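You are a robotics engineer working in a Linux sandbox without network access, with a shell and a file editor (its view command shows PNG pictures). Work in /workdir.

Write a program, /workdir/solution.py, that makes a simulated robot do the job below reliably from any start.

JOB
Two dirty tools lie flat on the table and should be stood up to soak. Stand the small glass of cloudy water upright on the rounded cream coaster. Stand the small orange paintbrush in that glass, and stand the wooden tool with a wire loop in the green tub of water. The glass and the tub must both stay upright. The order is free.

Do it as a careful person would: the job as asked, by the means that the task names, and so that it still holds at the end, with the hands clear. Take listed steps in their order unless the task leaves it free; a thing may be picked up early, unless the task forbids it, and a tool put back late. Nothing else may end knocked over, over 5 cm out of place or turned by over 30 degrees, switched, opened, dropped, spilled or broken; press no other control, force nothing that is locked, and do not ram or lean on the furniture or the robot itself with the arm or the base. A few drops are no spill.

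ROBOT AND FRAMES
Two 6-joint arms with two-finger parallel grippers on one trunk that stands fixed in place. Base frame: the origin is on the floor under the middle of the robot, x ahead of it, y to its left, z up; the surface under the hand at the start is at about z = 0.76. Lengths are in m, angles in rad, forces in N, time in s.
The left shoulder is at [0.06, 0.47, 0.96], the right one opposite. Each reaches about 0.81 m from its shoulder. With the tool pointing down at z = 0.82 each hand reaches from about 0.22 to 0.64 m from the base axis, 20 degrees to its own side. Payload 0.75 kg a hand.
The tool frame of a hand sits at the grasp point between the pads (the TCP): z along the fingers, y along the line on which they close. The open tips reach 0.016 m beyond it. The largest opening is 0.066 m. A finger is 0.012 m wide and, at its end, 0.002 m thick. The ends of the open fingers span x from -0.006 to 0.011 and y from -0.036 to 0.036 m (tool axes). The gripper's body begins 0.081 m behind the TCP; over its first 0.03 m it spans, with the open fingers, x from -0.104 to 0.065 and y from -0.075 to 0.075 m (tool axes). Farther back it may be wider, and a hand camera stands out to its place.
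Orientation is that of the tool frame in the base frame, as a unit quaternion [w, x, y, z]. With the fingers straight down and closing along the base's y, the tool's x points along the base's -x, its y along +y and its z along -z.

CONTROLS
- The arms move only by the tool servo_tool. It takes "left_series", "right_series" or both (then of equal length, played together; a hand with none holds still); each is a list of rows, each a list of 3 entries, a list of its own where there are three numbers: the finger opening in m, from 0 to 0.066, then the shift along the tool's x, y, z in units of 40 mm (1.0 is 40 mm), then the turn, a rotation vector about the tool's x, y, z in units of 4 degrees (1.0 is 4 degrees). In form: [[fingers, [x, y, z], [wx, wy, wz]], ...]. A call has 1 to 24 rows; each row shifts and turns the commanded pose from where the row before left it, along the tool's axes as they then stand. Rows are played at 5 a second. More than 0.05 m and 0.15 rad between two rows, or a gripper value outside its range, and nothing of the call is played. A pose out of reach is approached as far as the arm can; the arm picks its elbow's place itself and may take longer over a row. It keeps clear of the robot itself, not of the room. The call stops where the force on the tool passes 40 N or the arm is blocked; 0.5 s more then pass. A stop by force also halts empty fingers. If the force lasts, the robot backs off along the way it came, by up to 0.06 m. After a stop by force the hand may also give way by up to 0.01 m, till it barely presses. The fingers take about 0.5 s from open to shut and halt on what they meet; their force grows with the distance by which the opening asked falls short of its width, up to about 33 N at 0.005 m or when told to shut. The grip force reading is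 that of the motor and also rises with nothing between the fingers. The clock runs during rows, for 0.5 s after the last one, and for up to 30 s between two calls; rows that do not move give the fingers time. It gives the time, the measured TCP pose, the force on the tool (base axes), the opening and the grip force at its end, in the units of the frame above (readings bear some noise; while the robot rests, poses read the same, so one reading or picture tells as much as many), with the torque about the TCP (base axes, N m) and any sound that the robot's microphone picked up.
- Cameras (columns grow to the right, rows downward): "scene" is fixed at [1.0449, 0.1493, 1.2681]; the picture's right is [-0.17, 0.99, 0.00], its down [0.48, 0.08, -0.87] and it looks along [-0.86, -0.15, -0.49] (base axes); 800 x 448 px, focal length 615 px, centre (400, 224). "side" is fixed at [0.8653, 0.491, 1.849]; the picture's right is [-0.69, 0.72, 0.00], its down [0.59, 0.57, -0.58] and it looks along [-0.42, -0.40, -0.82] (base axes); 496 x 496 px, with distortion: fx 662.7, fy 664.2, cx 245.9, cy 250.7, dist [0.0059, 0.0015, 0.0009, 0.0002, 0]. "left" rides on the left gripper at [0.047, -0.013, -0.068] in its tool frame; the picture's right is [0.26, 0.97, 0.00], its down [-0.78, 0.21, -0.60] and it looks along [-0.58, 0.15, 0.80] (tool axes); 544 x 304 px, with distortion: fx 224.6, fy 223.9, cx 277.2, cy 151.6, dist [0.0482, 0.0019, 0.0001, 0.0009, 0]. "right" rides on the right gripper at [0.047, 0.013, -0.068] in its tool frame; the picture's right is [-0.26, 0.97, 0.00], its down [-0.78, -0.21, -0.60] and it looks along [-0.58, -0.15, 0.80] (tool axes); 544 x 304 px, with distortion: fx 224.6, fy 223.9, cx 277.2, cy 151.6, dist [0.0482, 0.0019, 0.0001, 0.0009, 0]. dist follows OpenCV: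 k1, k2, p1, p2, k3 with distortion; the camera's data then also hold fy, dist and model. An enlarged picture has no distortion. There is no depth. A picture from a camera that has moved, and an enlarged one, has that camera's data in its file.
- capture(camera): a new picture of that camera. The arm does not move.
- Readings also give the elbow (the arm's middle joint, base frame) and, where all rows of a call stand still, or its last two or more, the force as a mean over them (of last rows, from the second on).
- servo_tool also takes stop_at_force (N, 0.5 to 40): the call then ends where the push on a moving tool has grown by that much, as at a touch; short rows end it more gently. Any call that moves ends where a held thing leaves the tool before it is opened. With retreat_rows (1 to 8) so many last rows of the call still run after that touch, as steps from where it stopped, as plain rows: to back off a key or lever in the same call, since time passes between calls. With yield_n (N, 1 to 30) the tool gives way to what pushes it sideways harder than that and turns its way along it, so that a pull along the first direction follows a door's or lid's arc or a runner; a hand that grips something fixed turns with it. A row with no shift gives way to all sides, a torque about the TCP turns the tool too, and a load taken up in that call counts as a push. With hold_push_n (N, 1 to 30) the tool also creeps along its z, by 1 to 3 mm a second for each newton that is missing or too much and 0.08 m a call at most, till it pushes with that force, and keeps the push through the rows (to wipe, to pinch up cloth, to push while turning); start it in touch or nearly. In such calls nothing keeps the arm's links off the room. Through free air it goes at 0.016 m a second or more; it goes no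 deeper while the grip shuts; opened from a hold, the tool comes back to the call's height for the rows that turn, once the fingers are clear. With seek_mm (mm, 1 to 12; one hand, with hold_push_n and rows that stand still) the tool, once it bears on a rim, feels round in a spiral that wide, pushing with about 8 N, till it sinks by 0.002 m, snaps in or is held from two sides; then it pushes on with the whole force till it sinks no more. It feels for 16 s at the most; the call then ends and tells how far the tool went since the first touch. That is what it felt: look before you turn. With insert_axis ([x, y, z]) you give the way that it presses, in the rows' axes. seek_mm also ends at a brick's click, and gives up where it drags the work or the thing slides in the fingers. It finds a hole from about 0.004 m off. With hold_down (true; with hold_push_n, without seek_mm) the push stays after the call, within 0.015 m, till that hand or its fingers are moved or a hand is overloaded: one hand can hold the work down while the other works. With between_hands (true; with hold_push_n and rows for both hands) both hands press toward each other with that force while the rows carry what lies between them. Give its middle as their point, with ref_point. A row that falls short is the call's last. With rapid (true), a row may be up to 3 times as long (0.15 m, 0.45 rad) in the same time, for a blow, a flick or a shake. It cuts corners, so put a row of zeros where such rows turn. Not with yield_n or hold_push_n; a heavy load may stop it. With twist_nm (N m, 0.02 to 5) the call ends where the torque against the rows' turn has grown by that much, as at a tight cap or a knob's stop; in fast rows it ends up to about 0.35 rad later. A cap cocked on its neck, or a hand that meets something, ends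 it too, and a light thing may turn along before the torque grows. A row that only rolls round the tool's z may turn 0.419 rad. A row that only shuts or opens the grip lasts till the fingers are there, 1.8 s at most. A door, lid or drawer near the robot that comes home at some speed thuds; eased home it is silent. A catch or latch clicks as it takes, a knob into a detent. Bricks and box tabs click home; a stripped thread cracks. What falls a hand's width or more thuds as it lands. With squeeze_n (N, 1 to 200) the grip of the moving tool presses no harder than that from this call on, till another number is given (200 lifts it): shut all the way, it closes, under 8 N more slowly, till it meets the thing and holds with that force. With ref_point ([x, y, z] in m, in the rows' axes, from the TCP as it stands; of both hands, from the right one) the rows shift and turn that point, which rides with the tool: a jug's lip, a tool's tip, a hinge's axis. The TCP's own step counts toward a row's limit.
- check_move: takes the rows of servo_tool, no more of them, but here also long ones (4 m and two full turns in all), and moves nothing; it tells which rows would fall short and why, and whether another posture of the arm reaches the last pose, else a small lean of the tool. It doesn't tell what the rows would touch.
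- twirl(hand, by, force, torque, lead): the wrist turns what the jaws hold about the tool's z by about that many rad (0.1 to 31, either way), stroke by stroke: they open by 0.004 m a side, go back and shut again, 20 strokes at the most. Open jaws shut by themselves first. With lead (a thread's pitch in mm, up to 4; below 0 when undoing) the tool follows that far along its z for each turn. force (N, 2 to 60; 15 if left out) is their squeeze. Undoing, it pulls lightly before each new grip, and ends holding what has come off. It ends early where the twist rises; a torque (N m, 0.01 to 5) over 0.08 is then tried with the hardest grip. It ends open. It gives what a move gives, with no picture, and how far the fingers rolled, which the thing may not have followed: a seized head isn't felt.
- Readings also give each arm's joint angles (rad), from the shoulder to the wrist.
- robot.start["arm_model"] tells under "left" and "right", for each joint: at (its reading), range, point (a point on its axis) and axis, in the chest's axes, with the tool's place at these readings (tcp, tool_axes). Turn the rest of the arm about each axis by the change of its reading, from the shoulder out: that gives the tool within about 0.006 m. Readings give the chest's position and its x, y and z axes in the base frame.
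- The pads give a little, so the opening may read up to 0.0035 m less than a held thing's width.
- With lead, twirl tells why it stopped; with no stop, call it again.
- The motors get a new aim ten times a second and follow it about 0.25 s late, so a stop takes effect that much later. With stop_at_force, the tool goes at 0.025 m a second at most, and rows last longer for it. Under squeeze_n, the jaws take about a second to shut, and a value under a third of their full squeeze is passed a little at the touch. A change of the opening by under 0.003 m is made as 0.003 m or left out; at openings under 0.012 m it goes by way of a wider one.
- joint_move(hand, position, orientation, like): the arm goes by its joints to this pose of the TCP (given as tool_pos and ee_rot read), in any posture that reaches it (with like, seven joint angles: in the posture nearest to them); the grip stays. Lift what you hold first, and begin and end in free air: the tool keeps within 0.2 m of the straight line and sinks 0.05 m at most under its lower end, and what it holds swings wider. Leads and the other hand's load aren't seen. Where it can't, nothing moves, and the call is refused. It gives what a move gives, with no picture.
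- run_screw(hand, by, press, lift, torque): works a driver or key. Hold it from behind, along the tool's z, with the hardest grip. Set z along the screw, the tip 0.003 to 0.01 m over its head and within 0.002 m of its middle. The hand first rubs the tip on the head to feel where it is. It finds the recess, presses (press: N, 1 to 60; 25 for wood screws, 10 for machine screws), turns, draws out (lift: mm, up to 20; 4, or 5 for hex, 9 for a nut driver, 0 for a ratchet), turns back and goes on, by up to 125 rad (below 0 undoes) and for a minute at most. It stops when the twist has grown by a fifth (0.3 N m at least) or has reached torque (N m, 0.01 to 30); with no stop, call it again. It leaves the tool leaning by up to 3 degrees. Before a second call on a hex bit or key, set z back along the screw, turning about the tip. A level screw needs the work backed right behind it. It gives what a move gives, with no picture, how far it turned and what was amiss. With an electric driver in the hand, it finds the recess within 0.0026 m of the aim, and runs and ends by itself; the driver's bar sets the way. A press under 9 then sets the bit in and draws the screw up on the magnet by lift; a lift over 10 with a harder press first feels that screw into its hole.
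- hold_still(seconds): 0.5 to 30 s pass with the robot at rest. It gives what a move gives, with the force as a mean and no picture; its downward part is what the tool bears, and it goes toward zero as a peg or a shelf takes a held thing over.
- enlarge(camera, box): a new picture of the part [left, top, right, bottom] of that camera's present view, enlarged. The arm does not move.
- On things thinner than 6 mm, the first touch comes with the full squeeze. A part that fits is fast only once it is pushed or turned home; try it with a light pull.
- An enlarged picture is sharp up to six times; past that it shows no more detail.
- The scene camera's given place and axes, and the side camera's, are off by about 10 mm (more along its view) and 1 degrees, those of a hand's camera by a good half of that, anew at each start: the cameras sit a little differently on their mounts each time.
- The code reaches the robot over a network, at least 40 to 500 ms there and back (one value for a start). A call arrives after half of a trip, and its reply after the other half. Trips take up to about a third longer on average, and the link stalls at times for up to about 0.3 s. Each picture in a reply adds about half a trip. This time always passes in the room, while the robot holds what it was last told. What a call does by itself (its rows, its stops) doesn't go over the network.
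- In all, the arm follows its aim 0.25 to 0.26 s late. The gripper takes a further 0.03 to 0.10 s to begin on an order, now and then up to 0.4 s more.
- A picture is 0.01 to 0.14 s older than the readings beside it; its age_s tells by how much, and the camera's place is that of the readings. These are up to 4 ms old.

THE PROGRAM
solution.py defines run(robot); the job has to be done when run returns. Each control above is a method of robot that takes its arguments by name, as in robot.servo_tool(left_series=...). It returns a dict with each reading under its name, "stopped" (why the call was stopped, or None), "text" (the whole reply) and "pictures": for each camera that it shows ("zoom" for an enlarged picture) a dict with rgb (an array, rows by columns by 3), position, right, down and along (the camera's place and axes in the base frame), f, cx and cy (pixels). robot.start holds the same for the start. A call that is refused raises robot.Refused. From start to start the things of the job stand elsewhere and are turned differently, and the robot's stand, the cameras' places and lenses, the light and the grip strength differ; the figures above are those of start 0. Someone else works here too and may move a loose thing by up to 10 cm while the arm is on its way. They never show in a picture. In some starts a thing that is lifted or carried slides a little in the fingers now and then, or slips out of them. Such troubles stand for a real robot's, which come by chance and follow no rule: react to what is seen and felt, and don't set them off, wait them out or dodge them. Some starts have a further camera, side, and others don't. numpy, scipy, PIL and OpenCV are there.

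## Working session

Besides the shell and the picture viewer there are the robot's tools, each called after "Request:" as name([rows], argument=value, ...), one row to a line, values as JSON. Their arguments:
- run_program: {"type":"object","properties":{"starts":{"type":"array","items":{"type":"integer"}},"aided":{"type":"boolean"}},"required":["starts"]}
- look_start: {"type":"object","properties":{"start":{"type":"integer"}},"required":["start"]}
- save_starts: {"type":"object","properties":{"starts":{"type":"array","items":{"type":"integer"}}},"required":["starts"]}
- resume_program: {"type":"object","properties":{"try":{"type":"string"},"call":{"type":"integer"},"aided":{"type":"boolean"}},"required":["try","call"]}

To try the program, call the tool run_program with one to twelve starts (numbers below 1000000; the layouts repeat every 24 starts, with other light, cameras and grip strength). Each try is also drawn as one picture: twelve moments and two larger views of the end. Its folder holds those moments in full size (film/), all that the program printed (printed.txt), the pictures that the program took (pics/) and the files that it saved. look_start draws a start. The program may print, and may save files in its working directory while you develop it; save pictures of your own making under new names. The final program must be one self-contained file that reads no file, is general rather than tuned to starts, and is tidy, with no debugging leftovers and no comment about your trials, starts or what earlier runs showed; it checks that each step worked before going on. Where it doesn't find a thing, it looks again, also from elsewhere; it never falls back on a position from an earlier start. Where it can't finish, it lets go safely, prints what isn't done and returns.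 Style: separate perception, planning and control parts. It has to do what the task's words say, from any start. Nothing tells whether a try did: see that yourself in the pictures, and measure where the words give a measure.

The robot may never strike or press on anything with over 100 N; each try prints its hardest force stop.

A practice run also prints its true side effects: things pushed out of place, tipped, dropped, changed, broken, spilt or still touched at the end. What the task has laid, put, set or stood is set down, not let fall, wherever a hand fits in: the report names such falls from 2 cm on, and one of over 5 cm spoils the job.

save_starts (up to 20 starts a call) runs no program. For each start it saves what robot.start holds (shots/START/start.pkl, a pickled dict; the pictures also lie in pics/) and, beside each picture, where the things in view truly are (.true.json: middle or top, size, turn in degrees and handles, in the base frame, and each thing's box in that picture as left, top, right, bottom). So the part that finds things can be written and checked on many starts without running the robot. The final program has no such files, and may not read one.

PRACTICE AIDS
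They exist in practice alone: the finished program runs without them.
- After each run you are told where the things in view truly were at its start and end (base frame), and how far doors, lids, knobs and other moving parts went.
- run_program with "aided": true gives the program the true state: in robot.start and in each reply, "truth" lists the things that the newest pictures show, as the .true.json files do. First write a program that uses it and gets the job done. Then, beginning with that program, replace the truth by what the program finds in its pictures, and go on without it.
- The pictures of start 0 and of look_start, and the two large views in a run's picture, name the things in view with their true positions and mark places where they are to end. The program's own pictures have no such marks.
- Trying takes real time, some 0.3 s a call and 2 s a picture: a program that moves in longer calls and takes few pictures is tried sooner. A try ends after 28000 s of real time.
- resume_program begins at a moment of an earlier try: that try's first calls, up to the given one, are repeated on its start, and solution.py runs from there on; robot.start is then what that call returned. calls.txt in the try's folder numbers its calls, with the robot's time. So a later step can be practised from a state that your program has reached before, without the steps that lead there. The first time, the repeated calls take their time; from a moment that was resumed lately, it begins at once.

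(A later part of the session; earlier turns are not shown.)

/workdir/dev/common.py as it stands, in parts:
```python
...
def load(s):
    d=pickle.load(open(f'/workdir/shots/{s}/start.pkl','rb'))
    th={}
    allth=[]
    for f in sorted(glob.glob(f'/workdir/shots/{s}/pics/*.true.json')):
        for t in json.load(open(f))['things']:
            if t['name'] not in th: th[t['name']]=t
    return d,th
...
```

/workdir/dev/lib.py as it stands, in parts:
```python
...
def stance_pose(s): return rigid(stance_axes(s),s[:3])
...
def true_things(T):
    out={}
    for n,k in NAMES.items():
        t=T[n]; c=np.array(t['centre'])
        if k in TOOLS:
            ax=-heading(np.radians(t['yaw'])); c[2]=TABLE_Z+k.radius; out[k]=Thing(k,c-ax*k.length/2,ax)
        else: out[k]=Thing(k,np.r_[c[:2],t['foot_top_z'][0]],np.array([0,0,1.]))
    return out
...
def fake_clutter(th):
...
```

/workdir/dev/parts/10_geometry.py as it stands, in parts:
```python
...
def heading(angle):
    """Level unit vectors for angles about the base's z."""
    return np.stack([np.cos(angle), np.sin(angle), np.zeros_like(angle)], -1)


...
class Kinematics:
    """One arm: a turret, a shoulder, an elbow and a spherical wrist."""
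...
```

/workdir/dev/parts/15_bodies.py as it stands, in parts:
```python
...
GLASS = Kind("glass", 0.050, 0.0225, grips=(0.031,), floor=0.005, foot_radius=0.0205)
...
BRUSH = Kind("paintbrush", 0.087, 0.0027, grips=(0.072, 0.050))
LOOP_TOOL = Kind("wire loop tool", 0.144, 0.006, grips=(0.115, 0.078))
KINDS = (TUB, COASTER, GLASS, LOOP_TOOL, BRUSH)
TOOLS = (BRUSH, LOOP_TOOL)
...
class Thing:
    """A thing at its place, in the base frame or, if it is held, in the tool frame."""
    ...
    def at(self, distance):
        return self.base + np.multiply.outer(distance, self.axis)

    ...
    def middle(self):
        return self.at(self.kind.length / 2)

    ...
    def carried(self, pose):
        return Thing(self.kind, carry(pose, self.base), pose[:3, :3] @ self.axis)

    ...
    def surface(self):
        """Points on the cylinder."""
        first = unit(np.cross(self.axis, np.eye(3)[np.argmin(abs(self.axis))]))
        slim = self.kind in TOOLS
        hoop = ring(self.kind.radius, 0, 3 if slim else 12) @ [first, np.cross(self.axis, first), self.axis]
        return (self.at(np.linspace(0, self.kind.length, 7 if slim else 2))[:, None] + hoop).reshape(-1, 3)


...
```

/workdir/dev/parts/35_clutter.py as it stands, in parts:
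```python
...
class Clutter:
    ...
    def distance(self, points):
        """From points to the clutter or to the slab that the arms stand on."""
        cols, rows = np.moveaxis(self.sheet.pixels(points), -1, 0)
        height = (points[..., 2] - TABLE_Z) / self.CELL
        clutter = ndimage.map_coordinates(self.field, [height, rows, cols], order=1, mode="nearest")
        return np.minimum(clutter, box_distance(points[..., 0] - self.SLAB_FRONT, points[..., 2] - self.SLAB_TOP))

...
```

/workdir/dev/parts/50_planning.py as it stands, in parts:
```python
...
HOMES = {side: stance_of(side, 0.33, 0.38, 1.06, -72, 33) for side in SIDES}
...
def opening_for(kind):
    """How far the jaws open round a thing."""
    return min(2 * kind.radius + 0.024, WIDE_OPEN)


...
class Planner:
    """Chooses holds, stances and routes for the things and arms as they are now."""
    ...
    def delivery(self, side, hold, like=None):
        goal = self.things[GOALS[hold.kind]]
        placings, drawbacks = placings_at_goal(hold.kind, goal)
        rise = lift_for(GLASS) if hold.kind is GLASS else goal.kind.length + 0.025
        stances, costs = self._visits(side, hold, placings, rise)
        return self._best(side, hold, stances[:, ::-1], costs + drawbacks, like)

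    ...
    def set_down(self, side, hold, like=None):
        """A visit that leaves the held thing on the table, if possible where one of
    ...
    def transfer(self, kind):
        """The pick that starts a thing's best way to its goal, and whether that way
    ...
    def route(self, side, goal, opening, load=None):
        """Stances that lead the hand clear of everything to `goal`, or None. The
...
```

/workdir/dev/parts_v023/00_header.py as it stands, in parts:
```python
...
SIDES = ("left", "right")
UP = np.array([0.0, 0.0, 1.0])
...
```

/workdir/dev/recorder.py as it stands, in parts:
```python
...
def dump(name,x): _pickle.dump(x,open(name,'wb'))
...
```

```bash
cd /workdir/dev; cat p2.py; cat common.py | head -30; python3 - <<'E'
from lib import *
R=[]
for s in range(24):
    d,T=load(s); th=true_things(T); o=np.array(T['clear parts tray']['centre'][:2]) if 'clear parts tray' in T else np.zeros(2)
    R.append(np.concatenate([o]+[th[k].middle[:2] for k in KINDS]))
R=np.array(R); np.set_printoptions(linewidth=200,suppress=True); print([k.name for k in KINDS]); print(R.min(0).round(2)); print(R.max(0).round(2)); print({tuple(r) for r in R[:,:2].round(2).tolist()})
E
```

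```text
from lib import *
import time,sys
H=HOMES
for s in map(int,sys.argv[1:]):
    d,th=load(s)
    if not all(n in th for n in NAMES): print(s,'missing'); continue
    K={h:Kinematics(d['arm_model'][h],d['chest position']) for h in SIDES}; T=true_things(th); c=fake_clutter(th); out=[]; t0=time.time()
    for kind in (GLASS,LOOP_TOOL,BRUSH):
        for leg in range(3):
            P=Planner(K,c,T,dict(H)); v,rel=P.transfer(kind)
            if v is None: out.append(kind.name[:5]+' NONE'); break
            t1=time.time()
            P=Planner(K,c,T,{**H,v.side:v.stances[2]}); w=P.set_down(v.side,v.hold) if rel else P.delivery(v.side,v.hold)
            t1=time.time(); r1=P.route(v.side,w.stances[0],2*kind.radius,v.hold); t1=time.time()-t1
            if kind in TOOLS:
                if r1 is None: out.append('NOROUTE')
                else:
                    pl=r1[:,:3]-np.linalg.norm(v.hold.base)*UP; pl[:,2]=np.maximum(pl[:,2],TABLE_Z)
                    room=np.min([t.distance(pl) for t in T.values() if t.kind is not kind and t.is_standing and t.kind is not COASTER],0)
                    out.append('%s %s%s %.1f room %.0f end %.0f top %.0f m%.2f %.1fs'%(kind.name[:4],v.side[0],'~' if rel else '',v.cost,room.min()*1e3,room[-1]*1e3,1e3*(r1[:,2].max()-TABLE_Z),K[v.side].joints(r1)[1].min(),t1))
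            T[kind]=v.hold.carried(stance_pose(w.stances[1]))
            if not rel: break
    print(s,' | '.join(out),flush=True)
import pickle, json, glob, numpy as np, cv2, os
def load(s):
    d=pickle.load(open(f'/workdir/shots/{s}/start.pkl','rb'))
    th={}
    allth=[]
    for f in sorted(glob.glob(f'/workdir/shots/{s}/pics/*.true.json')):
        for t in json.load(open(f))['things']:
            if t['name'] not in th: th[t['name']]=t
    return d,th
def save(name,rgb):
    cv2.imwrite(f'/workdir/view/{name}.png',np.ascontiguousarray(rgb[...,::-1]))
def grid(ims,n):
    h=max(i.shape[0] for i in ims); w=max(i.shape[1] for i in ims)
    ims=[np.pad(i,((0,h-i.shape[0]),(0,w-i.shape[1]),(0,0))) for i in ims]
    while len(ims)%n: ims.append(np.zeros_like(ims[0]))
    return np.vstack([np.hstack(ims[i:i+n]) for i in range(0,len(ims),n)])
def label(im,t):
    im=np.ascontiguousarray(im).copy()
    cv2.putText(im,str(t),(3,16),0,0.55,(0,0,0),3); cv2.putText(im,str(t),(3,16),0,0.55,(255,255,0),1); return im
['tub', 'coaster', 'glass', 'wire loop tool', 'paintbrush']
[ 0.34  0.1   0.42  0.05  0.23 -0.09  0.35 -0.19  0.23 -0.31  0.38 -0.27]
[0.39 0.3  0.64 0.22 0.42 0.15 0.62 0.09 0.51 0.   0.59 0.02]
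{(0.39, 0.2), (0.39, 0.1), (0.34, 0.3), (0.34, 0.24)}
```

```bash
cd /workdir/dev; export OMP_NUM_THREADS=1 OPENBLAS_NUM_THREADS=1; cat > p3.py <<'E'
from lib import *
import time,sys
rng=np.random.default_rng(int(sys.argv[1])); H=HOMES
LAY=[]
for s in range(24):
    d,T=load(s); LAY.append((d,T,np.array(T['clear parts tray']['centre'][:2]),true_things(T)))
def gap(a,b): return b.distance(np.r_[a.surface(),a.at(np.linspace(0,a.kind.length,12))]).min()
print('true gaps',np.round(sorted(min(gap(th[a],th[b]) for a in KINDS for b in KINDS if a is not b) for _,_,_,th in LAY)[:5],3),
      'clutter',np.round(sorted(min(fake_clutter(T).distance(th[a].surface()).min() for a in KINDS) for _,T,_,th in LAY)[:5],3)) if sys.argv[1]=='0' else 0
t0=time.time(); n=0
while time.time()-t0<520:
    d,T,o,_=LAY[rng.integers(24)]; c=fake_clutter(T); things={}
    for kind in KINDS:
        for _ in range(200):
            _,_,o2,th=LAY[rng.integers(24)]; m=th[kind].middle.copy(); m[:2]+=o-o2+rng.normal(size=2)*0.02
            ax=heading(rng.uniform(0,2*np.pi)) if kind in TOOLS else UP; t=Thing(kind,m-ax*kind.length/2,ax)
            if c.distance(t.surface()).min()>0.005 and all(gap(t,u)>0.025 for u in things.values()) and 0.225<m[0]<0.65 and m[1]>-0.32: things[kind]=t; break
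    if len(things)<5: continue
    n+=1; start=dict(things); K={h:Kinematics(d['arm_model'][h],d['chest position']) for h in SIDES}; out=[]; bad=False
    todo=[GLASS,LOOP_TOOL,BRUSH]
    for leg in range(8):
        if not todo: break
        ch=[]
        for kind in todo:
            if kind is BRUSH and GLASS in todo: continue
            v,rel=Planner(K,c,things,dict(H)).transfer(kind)
            if v: ch.append((v.cost-100*(kind is GLASS),kind,v,rel))
            if v and kind is GLASS: break
        if not ch: out.append('NONE '+str([k.name[:5] for k in todo])); bad=True; break
        _,kind,v,rel=min(ch,key=lambda a:a[0])
        r0=Planner(K,c,things,dict(H)).route(v.side,v.stances[0],opening_for(kind))
        P=Planner(K,c,things,{**H,v.side:v.stances[2]}); w=P.set_down(v.side,v.hold) if rel else P.delivery(v.side,v.hold)
        r1=P.route(v.side,w.stances[0],2*kind.radius,v.hold)
        out.append('%s%s%s%.1f'%(kind.name[0],v.side[0],'~' if rel else '',v.cost)+(' NOROUTE0' if r0 is None else '')+(' NOROUTE1' if r1 is None else '')); bad|=r0 is None or r1 is None or v.cost>6
        things[kind]=v.hold.carried(stance_pose(w.stances[1]))
        if not rel: todo.remove(kind)
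    if bad or todo: print(n,*out,{k.name[:3]:(*t.middle[:2].round(2).tolist(),*([int(np.degrees(np.arctan2(*t.axis[1::-1])))] if k in TOOLS else [])) for k,t in start.items()},flush=True); pickle.dump((d['arm_model'],d['chest position'],T,[(k.name,t.base,t.axis) for k,t in start.items()]),open(f'p3_{sys.argv[1]}_{n}.pkl','wb'))
print('layouts',n)
E
python3 p3.py 0 > p3_0.txt & python3 p3.py 1 > p3_1.txt; wait; cat p3_0.txt p3_1.txt
```

```text
true gaps [0.017 0.02  0.026 0.029 0.031] clutter [-0.004 -0.002  0.006  0.006  0.014]
layouts 61
layouts 55
```

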